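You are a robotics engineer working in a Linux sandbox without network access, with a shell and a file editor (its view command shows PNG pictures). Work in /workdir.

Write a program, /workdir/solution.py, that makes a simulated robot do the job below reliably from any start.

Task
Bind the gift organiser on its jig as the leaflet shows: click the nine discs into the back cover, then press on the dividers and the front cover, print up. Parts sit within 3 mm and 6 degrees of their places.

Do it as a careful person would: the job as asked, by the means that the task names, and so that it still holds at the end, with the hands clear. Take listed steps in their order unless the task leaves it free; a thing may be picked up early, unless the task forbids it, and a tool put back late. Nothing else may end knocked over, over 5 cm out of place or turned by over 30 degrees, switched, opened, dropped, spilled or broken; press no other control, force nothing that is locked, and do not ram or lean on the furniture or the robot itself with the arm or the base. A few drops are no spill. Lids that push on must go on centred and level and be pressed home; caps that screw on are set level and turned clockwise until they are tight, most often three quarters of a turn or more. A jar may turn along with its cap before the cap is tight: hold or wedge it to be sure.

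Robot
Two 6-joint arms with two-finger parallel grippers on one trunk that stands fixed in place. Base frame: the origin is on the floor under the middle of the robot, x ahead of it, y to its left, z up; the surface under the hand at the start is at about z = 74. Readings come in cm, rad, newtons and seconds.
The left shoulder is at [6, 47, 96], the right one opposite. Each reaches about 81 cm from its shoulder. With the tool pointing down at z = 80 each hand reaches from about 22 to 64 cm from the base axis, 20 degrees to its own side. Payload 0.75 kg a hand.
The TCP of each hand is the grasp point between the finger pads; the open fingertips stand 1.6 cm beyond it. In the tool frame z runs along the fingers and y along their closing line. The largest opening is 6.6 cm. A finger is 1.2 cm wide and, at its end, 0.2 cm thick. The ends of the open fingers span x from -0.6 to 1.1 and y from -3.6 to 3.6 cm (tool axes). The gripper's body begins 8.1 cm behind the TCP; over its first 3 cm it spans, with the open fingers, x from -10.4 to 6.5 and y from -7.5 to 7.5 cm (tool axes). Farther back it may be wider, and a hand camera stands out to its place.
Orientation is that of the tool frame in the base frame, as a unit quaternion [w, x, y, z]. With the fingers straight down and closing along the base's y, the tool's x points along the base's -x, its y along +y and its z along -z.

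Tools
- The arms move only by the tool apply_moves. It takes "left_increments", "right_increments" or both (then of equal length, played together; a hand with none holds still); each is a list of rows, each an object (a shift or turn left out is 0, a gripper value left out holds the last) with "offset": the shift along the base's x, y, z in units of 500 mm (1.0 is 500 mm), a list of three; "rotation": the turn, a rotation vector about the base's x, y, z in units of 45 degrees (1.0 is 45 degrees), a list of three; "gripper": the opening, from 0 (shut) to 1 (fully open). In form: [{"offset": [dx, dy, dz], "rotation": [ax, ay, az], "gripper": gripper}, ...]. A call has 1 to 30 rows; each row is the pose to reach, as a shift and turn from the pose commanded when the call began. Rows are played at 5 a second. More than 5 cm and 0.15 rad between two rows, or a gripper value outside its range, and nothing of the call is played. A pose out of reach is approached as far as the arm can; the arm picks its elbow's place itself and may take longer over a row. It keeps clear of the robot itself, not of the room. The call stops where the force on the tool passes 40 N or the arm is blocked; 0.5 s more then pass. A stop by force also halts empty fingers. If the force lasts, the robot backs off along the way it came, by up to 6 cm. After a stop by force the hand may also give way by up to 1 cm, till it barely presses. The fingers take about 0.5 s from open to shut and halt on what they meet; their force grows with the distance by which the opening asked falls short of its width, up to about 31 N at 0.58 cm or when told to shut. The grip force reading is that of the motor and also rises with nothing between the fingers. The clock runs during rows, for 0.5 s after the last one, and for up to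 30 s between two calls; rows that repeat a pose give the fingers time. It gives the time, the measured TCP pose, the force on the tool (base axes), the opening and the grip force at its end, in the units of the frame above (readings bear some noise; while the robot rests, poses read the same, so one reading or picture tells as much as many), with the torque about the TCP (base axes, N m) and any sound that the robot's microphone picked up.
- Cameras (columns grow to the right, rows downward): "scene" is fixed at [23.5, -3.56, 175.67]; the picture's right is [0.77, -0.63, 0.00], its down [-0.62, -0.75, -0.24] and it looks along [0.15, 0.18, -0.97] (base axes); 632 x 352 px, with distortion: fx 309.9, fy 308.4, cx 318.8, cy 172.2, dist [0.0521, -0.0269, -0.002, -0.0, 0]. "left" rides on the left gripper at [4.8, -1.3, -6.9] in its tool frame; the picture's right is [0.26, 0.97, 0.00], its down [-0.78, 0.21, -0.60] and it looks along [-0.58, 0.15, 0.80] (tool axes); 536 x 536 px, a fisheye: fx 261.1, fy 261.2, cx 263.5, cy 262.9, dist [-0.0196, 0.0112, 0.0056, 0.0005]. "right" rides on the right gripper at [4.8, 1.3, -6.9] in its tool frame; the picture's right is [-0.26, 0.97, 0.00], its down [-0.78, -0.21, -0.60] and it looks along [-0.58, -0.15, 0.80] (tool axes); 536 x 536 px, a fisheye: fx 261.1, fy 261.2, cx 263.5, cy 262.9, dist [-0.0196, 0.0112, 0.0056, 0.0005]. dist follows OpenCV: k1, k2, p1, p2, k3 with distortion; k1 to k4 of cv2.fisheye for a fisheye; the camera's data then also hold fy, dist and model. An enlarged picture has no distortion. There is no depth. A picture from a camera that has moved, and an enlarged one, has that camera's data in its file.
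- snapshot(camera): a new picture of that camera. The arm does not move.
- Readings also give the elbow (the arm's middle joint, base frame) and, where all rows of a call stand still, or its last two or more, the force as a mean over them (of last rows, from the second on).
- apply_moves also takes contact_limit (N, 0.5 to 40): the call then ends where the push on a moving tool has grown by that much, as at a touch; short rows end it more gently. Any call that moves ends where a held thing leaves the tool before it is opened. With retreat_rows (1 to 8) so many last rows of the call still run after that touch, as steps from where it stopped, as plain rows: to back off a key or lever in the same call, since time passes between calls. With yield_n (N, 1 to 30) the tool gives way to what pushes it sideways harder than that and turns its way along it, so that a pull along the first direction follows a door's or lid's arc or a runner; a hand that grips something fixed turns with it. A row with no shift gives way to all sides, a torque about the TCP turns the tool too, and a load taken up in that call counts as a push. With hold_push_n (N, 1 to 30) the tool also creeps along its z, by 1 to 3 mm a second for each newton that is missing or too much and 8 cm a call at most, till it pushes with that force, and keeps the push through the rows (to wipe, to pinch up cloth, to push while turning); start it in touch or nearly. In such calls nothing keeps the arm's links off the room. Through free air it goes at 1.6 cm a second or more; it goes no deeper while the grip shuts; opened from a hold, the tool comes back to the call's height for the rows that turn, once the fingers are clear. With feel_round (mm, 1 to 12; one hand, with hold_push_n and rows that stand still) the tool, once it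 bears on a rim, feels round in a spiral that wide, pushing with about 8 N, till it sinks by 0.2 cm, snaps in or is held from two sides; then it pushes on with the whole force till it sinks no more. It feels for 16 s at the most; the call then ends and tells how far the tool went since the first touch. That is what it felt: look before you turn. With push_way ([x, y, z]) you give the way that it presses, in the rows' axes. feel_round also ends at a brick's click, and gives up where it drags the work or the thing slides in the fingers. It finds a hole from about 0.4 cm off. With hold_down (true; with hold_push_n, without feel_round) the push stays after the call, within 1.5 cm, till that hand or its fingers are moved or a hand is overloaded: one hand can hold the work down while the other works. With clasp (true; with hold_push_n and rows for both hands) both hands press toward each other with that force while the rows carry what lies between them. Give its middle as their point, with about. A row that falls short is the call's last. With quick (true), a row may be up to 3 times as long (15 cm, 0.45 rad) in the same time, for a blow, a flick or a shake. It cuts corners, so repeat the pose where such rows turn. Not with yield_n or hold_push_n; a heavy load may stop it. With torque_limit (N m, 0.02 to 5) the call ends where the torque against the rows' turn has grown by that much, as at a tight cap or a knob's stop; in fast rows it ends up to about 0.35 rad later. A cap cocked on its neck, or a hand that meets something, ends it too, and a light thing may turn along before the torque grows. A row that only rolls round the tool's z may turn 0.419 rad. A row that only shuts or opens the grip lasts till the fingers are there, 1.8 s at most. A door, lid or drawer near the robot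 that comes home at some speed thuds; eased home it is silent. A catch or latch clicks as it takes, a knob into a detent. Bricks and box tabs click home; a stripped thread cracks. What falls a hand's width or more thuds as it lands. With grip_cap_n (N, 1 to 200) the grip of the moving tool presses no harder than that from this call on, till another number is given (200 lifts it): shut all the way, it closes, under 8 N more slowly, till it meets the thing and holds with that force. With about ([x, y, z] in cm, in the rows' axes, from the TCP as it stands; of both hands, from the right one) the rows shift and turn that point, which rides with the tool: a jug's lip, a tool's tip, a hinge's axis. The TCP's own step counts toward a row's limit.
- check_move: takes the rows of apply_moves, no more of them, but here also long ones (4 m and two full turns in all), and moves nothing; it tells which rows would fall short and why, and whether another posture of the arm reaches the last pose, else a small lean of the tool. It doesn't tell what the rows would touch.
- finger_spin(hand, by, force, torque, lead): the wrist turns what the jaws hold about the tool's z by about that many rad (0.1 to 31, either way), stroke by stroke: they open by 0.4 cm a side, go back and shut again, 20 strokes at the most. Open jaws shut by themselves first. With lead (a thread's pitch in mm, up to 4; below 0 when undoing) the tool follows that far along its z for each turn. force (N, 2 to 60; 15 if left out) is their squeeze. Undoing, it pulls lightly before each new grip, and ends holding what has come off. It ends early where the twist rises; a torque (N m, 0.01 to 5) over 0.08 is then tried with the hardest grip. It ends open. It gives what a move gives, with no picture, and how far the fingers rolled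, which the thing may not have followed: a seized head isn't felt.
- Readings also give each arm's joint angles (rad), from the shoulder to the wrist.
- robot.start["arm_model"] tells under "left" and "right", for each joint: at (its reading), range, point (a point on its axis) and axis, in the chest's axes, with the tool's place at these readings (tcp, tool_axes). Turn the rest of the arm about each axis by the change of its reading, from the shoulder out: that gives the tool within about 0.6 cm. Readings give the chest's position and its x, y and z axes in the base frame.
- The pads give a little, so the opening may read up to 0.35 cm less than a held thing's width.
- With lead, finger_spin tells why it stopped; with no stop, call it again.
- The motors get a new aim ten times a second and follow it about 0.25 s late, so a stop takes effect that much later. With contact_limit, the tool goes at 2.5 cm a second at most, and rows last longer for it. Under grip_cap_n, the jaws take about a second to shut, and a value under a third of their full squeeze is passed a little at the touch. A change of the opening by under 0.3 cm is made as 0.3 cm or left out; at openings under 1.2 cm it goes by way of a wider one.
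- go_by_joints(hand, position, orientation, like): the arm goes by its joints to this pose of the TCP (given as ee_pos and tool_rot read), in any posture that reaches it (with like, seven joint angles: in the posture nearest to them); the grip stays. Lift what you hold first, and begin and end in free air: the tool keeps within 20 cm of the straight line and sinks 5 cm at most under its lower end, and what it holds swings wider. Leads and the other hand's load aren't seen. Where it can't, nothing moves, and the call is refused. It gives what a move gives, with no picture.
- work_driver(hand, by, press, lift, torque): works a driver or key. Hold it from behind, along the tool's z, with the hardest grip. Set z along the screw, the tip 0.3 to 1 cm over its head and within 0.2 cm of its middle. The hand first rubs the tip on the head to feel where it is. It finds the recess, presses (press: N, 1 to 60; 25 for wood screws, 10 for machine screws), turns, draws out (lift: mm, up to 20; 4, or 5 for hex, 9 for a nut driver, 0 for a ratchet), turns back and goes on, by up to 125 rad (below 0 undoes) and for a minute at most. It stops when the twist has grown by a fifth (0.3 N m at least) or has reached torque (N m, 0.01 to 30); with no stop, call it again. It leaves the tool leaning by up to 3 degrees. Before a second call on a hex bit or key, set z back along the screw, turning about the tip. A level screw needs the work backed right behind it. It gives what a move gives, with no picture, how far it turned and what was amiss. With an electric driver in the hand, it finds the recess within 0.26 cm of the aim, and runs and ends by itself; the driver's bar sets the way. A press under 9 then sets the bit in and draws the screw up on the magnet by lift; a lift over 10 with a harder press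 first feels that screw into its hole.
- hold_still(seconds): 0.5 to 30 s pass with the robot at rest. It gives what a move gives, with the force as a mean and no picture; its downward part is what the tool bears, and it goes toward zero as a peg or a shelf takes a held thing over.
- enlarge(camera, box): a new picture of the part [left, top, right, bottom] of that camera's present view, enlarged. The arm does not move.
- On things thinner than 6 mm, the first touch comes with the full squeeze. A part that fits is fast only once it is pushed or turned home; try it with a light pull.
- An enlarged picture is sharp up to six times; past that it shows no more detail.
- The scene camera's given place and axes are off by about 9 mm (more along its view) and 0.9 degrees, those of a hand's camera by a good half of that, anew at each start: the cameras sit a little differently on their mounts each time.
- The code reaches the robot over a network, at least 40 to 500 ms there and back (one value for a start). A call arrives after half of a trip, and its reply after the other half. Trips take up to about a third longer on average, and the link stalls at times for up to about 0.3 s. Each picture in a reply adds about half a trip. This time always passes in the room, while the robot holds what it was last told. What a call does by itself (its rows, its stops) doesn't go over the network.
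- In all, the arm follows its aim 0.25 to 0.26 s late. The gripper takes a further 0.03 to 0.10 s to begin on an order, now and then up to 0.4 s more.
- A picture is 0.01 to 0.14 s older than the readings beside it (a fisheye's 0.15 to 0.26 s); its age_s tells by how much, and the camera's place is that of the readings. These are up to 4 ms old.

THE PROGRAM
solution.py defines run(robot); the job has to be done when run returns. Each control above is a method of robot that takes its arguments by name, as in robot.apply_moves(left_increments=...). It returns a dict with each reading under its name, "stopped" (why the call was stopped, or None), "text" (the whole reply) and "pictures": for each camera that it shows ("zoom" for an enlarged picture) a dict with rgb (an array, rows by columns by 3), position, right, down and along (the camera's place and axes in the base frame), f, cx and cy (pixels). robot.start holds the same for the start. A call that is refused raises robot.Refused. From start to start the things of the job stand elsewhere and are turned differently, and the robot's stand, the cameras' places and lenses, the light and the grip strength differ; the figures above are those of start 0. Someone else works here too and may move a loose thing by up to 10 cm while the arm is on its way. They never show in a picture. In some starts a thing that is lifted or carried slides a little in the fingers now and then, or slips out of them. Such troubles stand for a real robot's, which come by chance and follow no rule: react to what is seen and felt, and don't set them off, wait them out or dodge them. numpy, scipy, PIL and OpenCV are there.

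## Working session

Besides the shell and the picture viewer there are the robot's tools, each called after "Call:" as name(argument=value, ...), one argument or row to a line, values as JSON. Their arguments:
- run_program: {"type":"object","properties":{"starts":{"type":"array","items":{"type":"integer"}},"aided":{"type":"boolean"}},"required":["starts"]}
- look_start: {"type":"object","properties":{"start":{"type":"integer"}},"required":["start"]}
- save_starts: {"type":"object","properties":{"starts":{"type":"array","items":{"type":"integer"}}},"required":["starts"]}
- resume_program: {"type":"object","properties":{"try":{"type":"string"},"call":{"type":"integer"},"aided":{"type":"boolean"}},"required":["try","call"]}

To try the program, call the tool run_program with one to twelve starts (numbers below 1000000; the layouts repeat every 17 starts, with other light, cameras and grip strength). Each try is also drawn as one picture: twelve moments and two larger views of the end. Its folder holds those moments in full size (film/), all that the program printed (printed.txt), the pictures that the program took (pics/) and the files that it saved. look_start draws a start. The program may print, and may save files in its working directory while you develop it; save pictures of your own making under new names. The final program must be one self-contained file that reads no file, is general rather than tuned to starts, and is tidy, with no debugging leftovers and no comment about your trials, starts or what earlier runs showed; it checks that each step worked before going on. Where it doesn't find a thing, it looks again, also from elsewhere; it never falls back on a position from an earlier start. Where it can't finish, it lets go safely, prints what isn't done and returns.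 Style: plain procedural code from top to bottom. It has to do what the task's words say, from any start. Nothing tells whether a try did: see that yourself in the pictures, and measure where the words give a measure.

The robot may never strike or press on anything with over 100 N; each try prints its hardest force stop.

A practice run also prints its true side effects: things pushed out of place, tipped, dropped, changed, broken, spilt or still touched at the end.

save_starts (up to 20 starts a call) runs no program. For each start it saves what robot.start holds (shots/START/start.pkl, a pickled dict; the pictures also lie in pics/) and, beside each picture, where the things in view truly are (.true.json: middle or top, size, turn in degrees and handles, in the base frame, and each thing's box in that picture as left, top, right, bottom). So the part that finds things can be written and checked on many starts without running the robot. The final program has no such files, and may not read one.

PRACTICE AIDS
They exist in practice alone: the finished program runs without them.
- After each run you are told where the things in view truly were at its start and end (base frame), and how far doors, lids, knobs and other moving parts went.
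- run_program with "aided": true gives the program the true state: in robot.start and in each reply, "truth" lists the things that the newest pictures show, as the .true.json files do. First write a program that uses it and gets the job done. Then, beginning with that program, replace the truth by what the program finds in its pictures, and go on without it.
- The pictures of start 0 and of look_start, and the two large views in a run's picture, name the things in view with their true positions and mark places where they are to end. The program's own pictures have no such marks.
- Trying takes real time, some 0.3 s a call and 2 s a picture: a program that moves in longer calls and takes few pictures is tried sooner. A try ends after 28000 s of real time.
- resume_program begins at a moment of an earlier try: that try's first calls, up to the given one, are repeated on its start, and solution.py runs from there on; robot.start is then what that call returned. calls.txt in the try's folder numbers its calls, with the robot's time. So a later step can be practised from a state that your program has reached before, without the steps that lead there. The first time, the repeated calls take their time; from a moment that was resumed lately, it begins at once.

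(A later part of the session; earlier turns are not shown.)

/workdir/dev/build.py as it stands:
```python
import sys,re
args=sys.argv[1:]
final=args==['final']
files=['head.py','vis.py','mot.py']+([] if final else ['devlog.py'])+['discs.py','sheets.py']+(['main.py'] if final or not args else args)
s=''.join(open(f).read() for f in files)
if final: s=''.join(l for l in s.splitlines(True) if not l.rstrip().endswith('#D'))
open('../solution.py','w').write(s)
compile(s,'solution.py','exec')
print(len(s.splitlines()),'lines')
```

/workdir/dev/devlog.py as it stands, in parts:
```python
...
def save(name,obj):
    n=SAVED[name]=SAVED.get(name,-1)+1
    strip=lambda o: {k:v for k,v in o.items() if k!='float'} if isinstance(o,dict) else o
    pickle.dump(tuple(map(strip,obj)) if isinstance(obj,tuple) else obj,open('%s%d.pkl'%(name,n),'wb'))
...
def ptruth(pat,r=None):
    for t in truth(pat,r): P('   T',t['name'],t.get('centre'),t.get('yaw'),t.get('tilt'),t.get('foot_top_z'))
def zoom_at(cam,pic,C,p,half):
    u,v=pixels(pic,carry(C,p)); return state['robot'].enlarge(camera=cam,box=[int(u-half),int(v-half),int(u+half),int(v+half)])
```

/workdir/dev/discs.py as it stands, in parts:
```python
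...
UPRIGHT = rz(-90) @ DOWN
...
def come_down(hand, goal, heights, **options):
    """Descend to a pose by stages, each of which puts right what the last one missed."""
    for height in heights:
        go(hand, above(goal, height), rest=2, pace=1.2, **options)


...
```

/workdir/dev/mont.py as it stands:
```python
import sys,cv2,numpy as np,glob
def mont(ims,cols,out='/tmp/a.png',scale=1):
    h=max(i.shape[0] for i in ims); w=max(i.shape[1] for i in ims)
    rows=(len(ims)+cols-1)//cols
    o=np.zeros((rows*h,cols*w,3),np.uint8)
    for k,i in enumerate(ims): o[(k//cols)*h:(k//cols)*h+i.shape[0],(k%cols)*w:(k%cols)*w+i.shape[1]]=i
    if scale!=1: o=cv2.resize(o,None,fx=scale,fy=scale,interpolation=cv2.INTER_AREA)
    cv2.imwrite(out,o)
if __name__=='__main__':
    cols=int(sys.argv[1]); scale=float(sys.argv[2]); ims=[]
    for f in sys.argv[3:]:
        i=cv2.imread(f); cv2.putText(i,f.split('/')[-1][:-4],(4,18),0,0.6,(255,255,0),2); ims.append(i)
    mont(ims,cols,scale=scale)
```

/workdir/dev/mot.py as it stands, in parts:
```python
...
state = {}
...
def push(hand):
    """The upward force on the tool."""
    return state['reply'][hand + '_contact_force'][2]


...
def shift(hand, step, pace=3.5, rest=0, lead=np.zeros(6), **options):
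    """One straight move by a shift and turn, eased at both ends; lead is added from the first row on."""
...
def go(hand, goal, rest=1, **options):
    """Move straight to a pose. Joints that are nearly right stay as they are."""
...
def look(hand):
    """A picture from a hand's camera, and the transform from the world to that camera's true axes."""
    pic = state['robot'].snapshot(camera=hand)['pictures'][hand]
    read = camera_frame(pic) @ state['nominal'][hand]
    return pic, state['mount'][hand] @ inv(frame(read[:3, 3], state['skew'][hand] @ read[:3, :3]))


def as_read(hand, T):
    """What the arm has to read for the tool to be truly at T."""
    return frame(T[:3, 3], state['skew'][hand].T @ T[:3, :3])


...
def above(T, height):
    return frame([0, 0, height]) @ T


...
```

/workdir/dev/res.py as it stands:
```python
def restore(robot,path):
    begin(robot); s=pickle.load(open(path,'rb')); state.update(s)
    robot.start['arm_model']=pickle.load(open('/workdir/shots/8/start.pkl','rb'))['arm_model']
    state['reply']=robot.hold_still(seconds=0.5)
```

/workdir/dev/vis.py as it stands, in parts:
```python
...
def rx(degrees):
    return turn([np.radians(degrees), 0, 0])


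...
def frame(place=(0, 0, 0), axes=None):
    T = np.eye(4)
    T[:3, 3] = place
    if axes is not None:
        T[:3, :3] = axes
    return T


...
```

Call:
resume_program(
  try="014_start8",
  call=298,
  aided=true,
)

```text
start 8: the program ran to its end; ended at 544 s after 63 calls; force stops 0; side effects: none; picture: runs/015_start8/film.png
truly, at the start (base frame, cm): gold binding disc middle [31.9, 38.4, 76.3], turned -85.0 degrees; gold binding disc middle [32.3, 33.2, 76.3], turned -85.0 degrees; gold binding disc middle [32.7, 28.0, 76.3], turned -85.0 degrees; gold binding disc middle [38.8, 39.0, 76.3], turned -85.0 degrees; gold binding disc middle [39.3, 33.8, 76.3], turned -85.0 degrees; gold binding disc middle [39.7, 28.6, 76.3], turned -85.0 degrees; gold binding disc middle [45.8, 39.5, 76.3], turned -85.0 degrees; gold binding disc middle [46.2, 34.4, 76.3], turned -85.0 degrees; gold binding disc middle [46.7, 29.2, 76.3], turned -85.0 degrees; green budget divider middle [39.4, -19.9, 84.7], turned 90.0 degrees; yellow gifts divider middle [39.4, -10.9, 84.7], turned 90.0 degrees; pink cards divider middle [39.4, -22.9, 84.7], turned 90.0 degrees; purple party divider middle [39.4, -13.9, 84.7], turned 90.0 degrees; blue menu divider middle [39.4, -16.9, 84.7], turned 90.0 degrees; floral front cover middle [39.4, -26.0, 84.7], turned -90.0 degrees; red check back cover middle [39.4, 7.8, 76.7], turned -90.0 degrees
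truly, at the end (base frame, cm): gold binding disc middle [44.5, 17.8, 77.2], turned -90.0 degrees; gold binding disc middle [36.9, 17.8, 77.2], turned -90.0 degrees; gold binding disc middle [29.3, 17.8, 77.2], turned -90.0 degrees; gold binding disc middle [47.1, 17.8, 77.2], turned -90.0 degrees; gold binding disc middle [39.5, 17.8, 77.2], turned -90.0 degrees; gold binding disc middle [31.8, 17.8, 77.2], turned -89.0 degrees; gold binding disc middle [49.6, 17.8, 77.2], turned -90.0 degrees; gold binding disc middle [42.0, 17.8, 77.2], turned -90.0 degrees; gold binding disc middle [34.4, 17.8, 77.2], turned -90.0 degrees; green budget divider middle [38.9, 7.2, 77.4], turned -94.0 degrees; yellow gifts divider middle [39.2, -11.5, 84.7], turned 92.0 degrees; pink cards divider middle [39.4, -23.7, 84.7], turned -88.0 degrees; purple party divider middle [39.2, -14.6, 84.7], turned -88.0 degrees; blue menu divider middle [39.3, -17.6, 84.7], turned -88.0 degrees; floral front cover middle [39.5, -26.6, 84.7], turned -88.0 degrees; disc holder middle [39.8, 33.8, 74.8], turned -86.0 degrees
```

```bash
cd /workdir/dev; cut -c1-150 ../runs/015_start8/log.txt | head -52; grep -c snap ../runs/015_start8/log.txt; cd ../runs/015_start8/pics;  python3 ../../../dev/mont.py 4 0.9 $(ls *left.png | grep -v -E '^000|scene') $(ls *zoom.png)
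```

```text
   452.5 r [0. 0. 0.] 2 g1.2  p [30.9   8.15 90.63] F [0.5, 3.9, 3.3] w 1.25 0.1 
   454.1 r [0.74 0.24 3.23] 4 g3.5  p [31.13  8.08 90.8 ] F [-0.4, -1.4, -6.1] w 3.54 0.1 
   T green budget divider [39.3, 11.0, 84.2] -91.0 52 [76.7, 91.7]
   T red check back cover [39.4, 7.9, 76.7] -90.0 0 [76.6, 76.7]
   457.1 r [ 0.17 -2.45 -1.66] 6   p [31.49  5.9  89.9 ] F [3.9, 16.7, -4.4] w 3.54 0.0 
   T green budget divider [39.3, 10.0, 83.4] -91.0 44 [76.7, 90.1]
   T red check back cover [39.4, 7.9, 76.7] -90.0 0 [76.6, 76.7]
   459.7 r [-0.1  -2.   -2.79] 6   p [31.34  3.94 87.49] F [1.5, 13.1, -5.9] w 3.54 0.2 
   T green budget divider [39.2, 9.1, 82.2] -92.0 34 [76.7, 87.6]
   T red check back cover [39.4, 7.9, 76.7] -90.0 0 [76.6, 76.7]
   462.4 r [-0.01 -1.76 -4.7 ] 7   p [31.51  2.44 84.9 ] F [-0.4, 3.4, 2.7] w 3.54 0.2 
   T green budget divider [39.2, 8.4, 80.8] -92.0 25 [76.7, 84.9]
   T red check back cover [39.4, 7.9, 76.7] -90.0 0 [76.6, 76.7]
   465.0 r [-0.12 -1.01 -3.45] 6   p [31.23  1.31 81.46] F [0.6, 0.7, 3.2] w 3.54 0.2 
   T green budget divider [39.2, 7.8, 79.2] -92.0 14 [76.7, 81.6]
   T red check back cover [39.4, 7.9, 76.7] -90.0 0 [76.6, 76.7]
   T green budget divider [39.2, 7.8, 79.1] -92.0 14 [76.7, 81.6]
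   T red check back cover [39.4, 7.9, 76.7] -90.0 0 [76.6, 76.7]
   468.9 r [-1.18 -1.17  2.52] 8   p [30.27 -0.36 82.01] F [4.7, 12.7, -8.8] w 3.54 0.1 
   T green budget divider [39.0, 7.6, 78.6] -92.0 11 [76.7, 80.6]
   T red check back cover [39.4, 7.9, 76.7] -90.0 0 [76.6, 76.7]
   471.6 r [-4.58 -1.33  4.11] 7   p [25.73 -1.35 86.36] F [2.8, 12.1, -7.9] w 3.54 0.0 
   T green budget divider [38.9, 7.2, 77.4] -93.0 3 [76.7, 78.1]
   475.8 r [  4.31 -23.61  21.64] 12   p [ 29.97 -24.82 108.78] F [1.4, 1.4, -7.7] w 3.54 0.0 
   478.6 l [  0.58 -11.75  -4.27] 10 g0.0  p [40.19 15.22 85.02] F [-9.5, 9.8, -0.4] w 0.0 22.3 
   480.9 l [-0.75  0.07 -4.02] 7   p [39.61 15.14 81.3 ] F [-0.4, 0.2, 4.0] w 0.0 22.1 
   482.5 l [ 0.03 -0.02 -1.54] 4   p [39.72 15.02 79.89] F [1.8, -1.4, 3.7] w 0.0 22.3 
   484.1 l [ 0.    0.   -0.35] 4   p [39.67 15.04 79.48] F [2.5, -1.8, 5.0] w 0.0 23.0 
   485.8 l [ 0.    0.   -0.35] 4   p [39.59 15.02 79.13] F [1.8, -1.6, 3.6] w 0.0 22.8 
   487.4 l [ 0.    0.   -0.35] 4   p [39.58 15.03 78.82] F [2.7, -1.7, 4.6] w 0.0 22.5 
   489.1 l [ 0.    0.   -0.35] 4   p [39.57 15.05 78.73] F [-0.1, 1.4, 11.7] w 0.0 22.6 
   490.7 l [ 0.    0.   -0.35] 4   p [39.58 15.05 78.72] F [-2.2, 3.7, 16.2] w 0.0 23.0 
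   492.4 l [ 0.    0.   -0.35] 4   p [39.59 15.04 78.72] F [-3.9, 5.7, 21.1] w 0.0 21.9 
   494.0 l [ 0.    0.   -0.35] 4   p [39.64 15.01 78.69] F [-2.3, 3.2, 27.5] w 0.0 22.8 
   495.6 l [ 0.    0.   -0.35] 4   p [39.66 15.   78.69] F [-8.2, 7.7, 31.2] w 0.0 22.5 
   T green budget divider [38.9, 7.2, 77.4] -93.0 4 [76.7, 78.1]
   T red check back cover [39.4, 7.8, 76.7] -90.0 0 [76.6, 76.7]
   497.8 l [ 0.67 -0.4   6.87] 4   p [39.58 15.13 81.94] F [-1.6, 1.1, -8.2] w 0.0 22.8 
   499.6 l [-7.82  0.1   1.57] 5 g0.0  p [32.44 14.95 84.14] F [9.6, -10.6, -3.4] w 0.0 22.4 
   501.6 l [-0.67  0.46 -4.29] 6   p [31.69 15.08 81.19] F [-0.9, 0.3, 4.0] w 0.0 22.3 
   503.5 l [ 0.37  0.02 -1.41] 5   p [31.95 15.06 79.81] F [-0.1, -0.8, 3.9] w 0.0 22.3 
   505.1 l [ 0.    0.   -0.35] 4   p [31.96 15.07 79.5 ] F [0.2, -0.7, 3.9] w 0.0 22.9 
   506.8 l [ 0.    0.   -0.35] 4   p [31.98 15.11 79.18] F [1.2, -2.3, 4.5] w 0.0 22.9 
   508.4 l [ 0.    0.   -0.35] 4   p [31.97 15.1  78.8 ] F [0.1, -1.3, 4.7] w 0.0 23.0 
   510.1 l [ 0.    0.   -0.35] 4   p [31.98 15.11 78.75] F [-3.2, 1.2, 15.7] w 0.0 22.9 
   511.7 l [ 0.    0.   -0.35] 4   p [31.99 15.1  78.75] F [-6.8, 8.3, 20.4] w 0.0 22.3 
   513.3 l [ 0.    0.   -0.35] 4   p [32.   15.1  78.75] F [-5.0, 5.6, 26.4] w 0.0 23.0 
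   515.0 l [ 0.    0.   -0.35] 4   p [32.02 15.09 78.75] F [-8.2, 8.8, 34.8] w 0.0 22.1 
   T green budget divider [38.9, 7.2, 77.4] -93.0 4 [76.7, 78.1]
   T red check back cover [39.4, 7.8, 76.7] -90.0 0 [76.6, 76.7]
   517.1 l [ 0.64 -0.64  6.63] 4   p [32.2  14.98 82.22] F [-2.0, 1.0, -7.1] w 0.0 22.8 
   519.4 l [14.79  0.54  0.14] 7 g0.0  p [47.18 14.95 83.51] F [-14.5, 11.3, -0.1] w 0.0 23.1 
0
```

View /tmp/a.png

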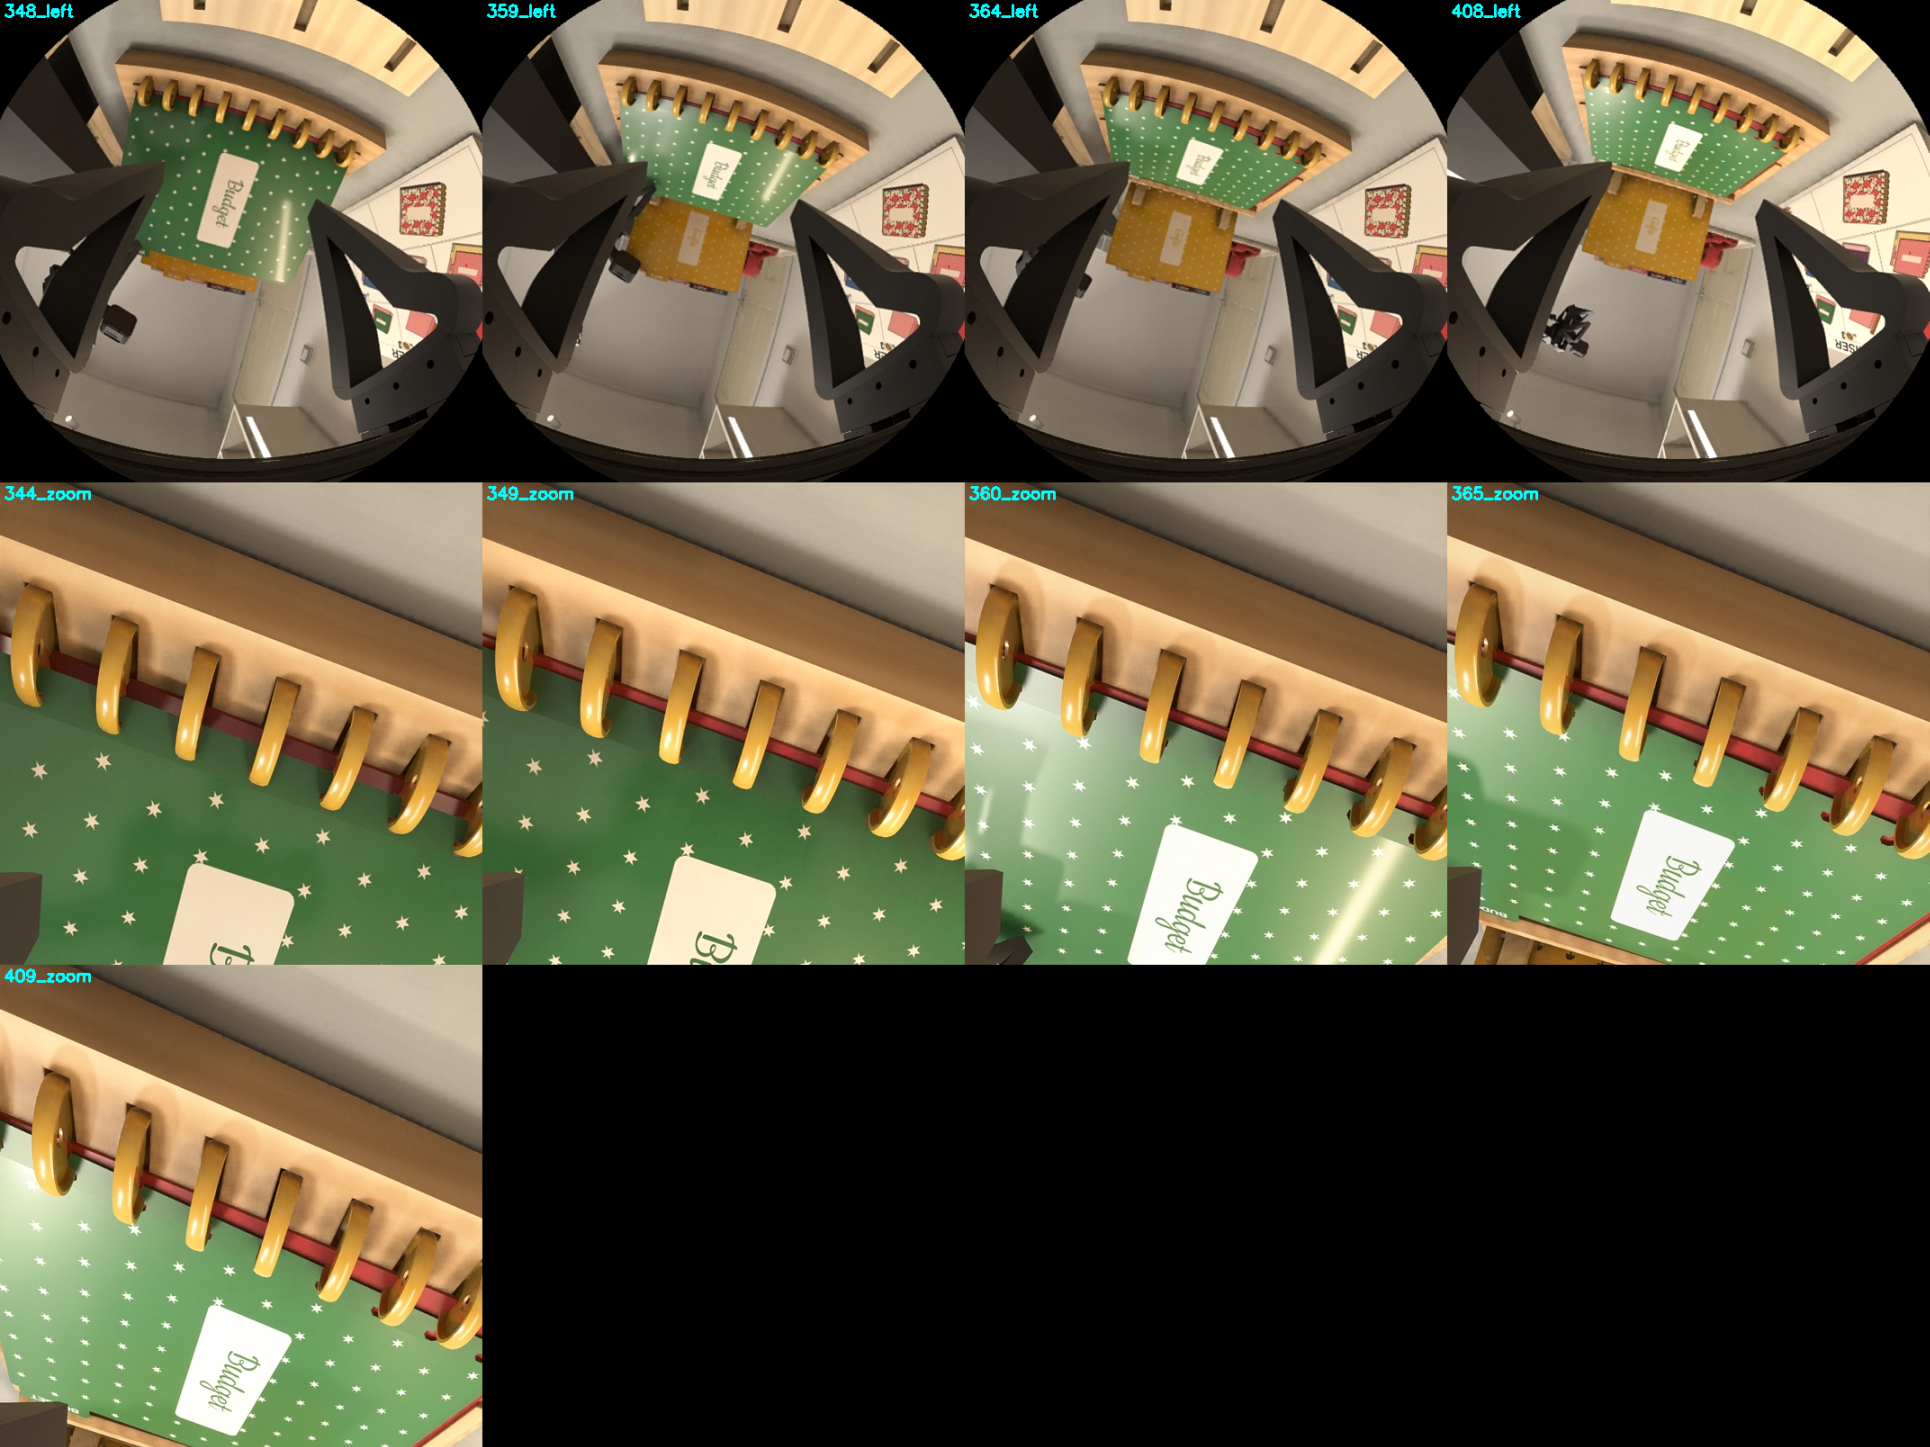

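```bash
cd /workdir/dev; grep " 475.8" ../runs/015_start8/calls.txt
cat > e9.py <<'E'
def run(robot):
    restore(robot,'/workdir/runs/013_start8/state0.pkl')
    J=state['jig']; h='left'
    def see():
        pic,C=look('left'); save('over',(pic,C@J)); r=zoom_at('left',pic,C,J[:3,3]+[0,-1,2],75); ptruth('green|back',r)
    goal=as_read(h,J@frame([1.3,-4.5,.32+1.75],UPRIGHT))
    go(h,above(goal,5),grip=0); come_down(h,goal,(2.5,1.2))
    for i in range(12):
        shift(h,[0,0,-.3],pace=.2,rest=2)
        if push(h)>7.5: break
    ptruth('green|back')
    for i in range(3):
        shift(h,[0,.6,0],pace=.2,rest=2); ptruth('green|back')
    for i in range(12):
        shift(h,[0,0,-.35],pace=.2,rest=2)
        if push(h)>28: break
    ptruth('green|back')
    go(h,above(goal,5))
    for x in (-7.6,7.6):
        goal=as_read(h,J@frame([x,-2.8,.32+1.75],UPRIGHT))
        go(h,above(goal,5),grip=0); come_down(h,goal,(2.5,1))
        for i in range(12):
            shift(h,[0,0,-.45],pace=.2,rest=2)
            if push(h)>28: break
        ptruth('green|back')
        go(h,above(goal,5))
    go(h,as_read(h,J@frame([0,9,13],rx(-45)@UPRIGHT)),grip=6.6); see()
E
python3 build.py res.py e9.py
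```

```text
319 475.8 s apply_moves
710 lines
```

```bash
cd /workdir/dev; ls -la; cat build.py; cat e9.py; cat res.py
```

```text
total 140
drwxr-xr-x 2 agent agent  4096 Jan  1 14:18 .
drwxr-xr-x 7 agent agent  4096 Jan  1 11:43 ..
-rw-r--r-- 1 agent agent  1010 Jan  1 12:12 an1.py
-rw-r--r-- 1 agent agent  1340 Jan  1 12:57 an2.py
-rw-r--r-- 1 agent agent   421 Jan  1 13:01 build.py
-rw-r--r-- 1 agent agent   921 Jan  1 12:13 dbg.py
-rw-r--r-- 1 agent agent  1506 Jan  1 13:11 devlog.py
-rw-r--r-- 1 agent agent  6928 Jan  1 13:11 discs.py
-rw-r--r-- 1 agent agent  1076 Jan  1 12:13 e1.py
-rw-r--r-- 1 agent agent  2755 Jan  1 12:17 e2.py
-rw-r--r-- 1 agent agent   527 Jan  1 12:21 e3.py
-rw-r--r-- 1 agent agent   842 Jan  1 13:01 e4.py
-rw-r--r-- 1 agent agent   336 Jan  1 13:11 e5.py
-rw-r--r-- 1 agent agent  1294 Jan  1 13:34 e6.py
-rw-r--r-- 1 agent agent   664 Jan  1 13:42 e7.py
-rw-r--r-- 1 agent agent  1284 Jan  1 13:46 e8.py
-rw-r--r-- 1 agent agent  1088 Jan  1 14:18 e9.py
-rw-r--r-- 1 agent agent   898 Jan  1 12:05 fing.py
-rw-r--r-- 1 agent agent  1727 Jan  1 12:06 fing2.py
-rw-r--r-- 1 agent agent  2554 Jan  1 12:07 fing3.py
-rw-r--r-- 1 agent agent  1365 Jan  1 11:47 geo.py
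-rw-r--r-- 1 agent agent     0 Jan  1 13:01 head.py
-rw-r--r-- 1 agent agent  2458 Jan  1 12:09 jig1.py
-rw-r--r-- 1 agent agent   487 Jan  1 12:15 kin.py
-rw-r--r-- 1 agent agent  2400 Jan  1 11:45 lib0.py
-rw-r--r-- 1 agent agent   679 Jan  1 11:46 mont.py
-rw-r--r-- 1 agent agent  5634 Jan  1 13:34 mot.py
-rw-r--r-- 1 agent agent   235 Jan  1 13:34 res.py
-rw-r--r-- 1 agent agent     0 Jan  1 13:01 sheets.py
-rw-r--r-- 1 agent agent   987 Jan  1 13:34 t.py
-rw-r--r-- 1 agent agent 15483 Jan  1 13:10 vis.py
import sys,re
args=sys.argv[1:]
final=args==['final']
files=['head.py','vis.py','mot.py']+([] if final else ['devlog.py'])+['discs.py','sheets.py']+(['main.py'] if final or not args else args)
s=''.join(open(f).read() for f in files)
if final: s=''.join(l for l in s.splitlines(True) if not l.rstrip().endswith('#D'))
open('../solution.py','w').write(s)
compile(s,'solution.py','exec')
print(len(s.splitlines()),'lines')
def run(robot):
    restore(robot,'/workdir/runs/013_start8/state0.pkl')
    J=state['jig']; h='left'
    def see():
        pic,C=look('left'); save('over',(pic,C@J)); r=zoom_at('left',pic,C,J[:3,3]+[0,-1,2],75); ptruth('green|back',r)
    goal=as_read(h,J@frame([1.3,-4.5,.32+1.75],UPRIGHT))
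    go(h,above(goal,5),grip=0); come_down(h,goal,(2.5,1.2))
    for i in range(12):
        shift(h,[0,0,-.3],pace=.2,rest=2)
        if push(h)>7.5: break
    ptruth('green|back')
    for i in range(3):
        shift(h,[0,.6,0],pace=.2,rest=2); ptruth('green|back')
    for i in range(12):
        shift(h,[0,0,-.35],pace=.2,rest=2)
        if push(h)>28: break
    ptruth('green|back')
    go(h,above(goal,5))
    for x in (-7.6,7.6):
        goal=as_read(h,J@frame([x,-2.8,.32+1.75],UPRIGHT))
        go(h,above(goal,5),grip=0); come_down(h,goal,(2.5,1))
        for i in range(12):
            shift(h,[0,0,-.45],pace=.2,rest=2)
            if push(h)>28: break
        ptruth('green|back')
        go(h,above(goal,5))
    go(h,as_read(h,J@frame([0,9,13],rx(-45)@UPRIGHT)),grip=6.6); see()
def restore(robot,path):
    begin(robot); s=pickle.load(open(path,'rb')); state.update(s)
    robot.start['arm_model']=pickle.load(open('/workdir/shots/8/start.pkl','rb'))['arm_model']
    state['reply']=robot.hold_still(seconds=0.5)
```

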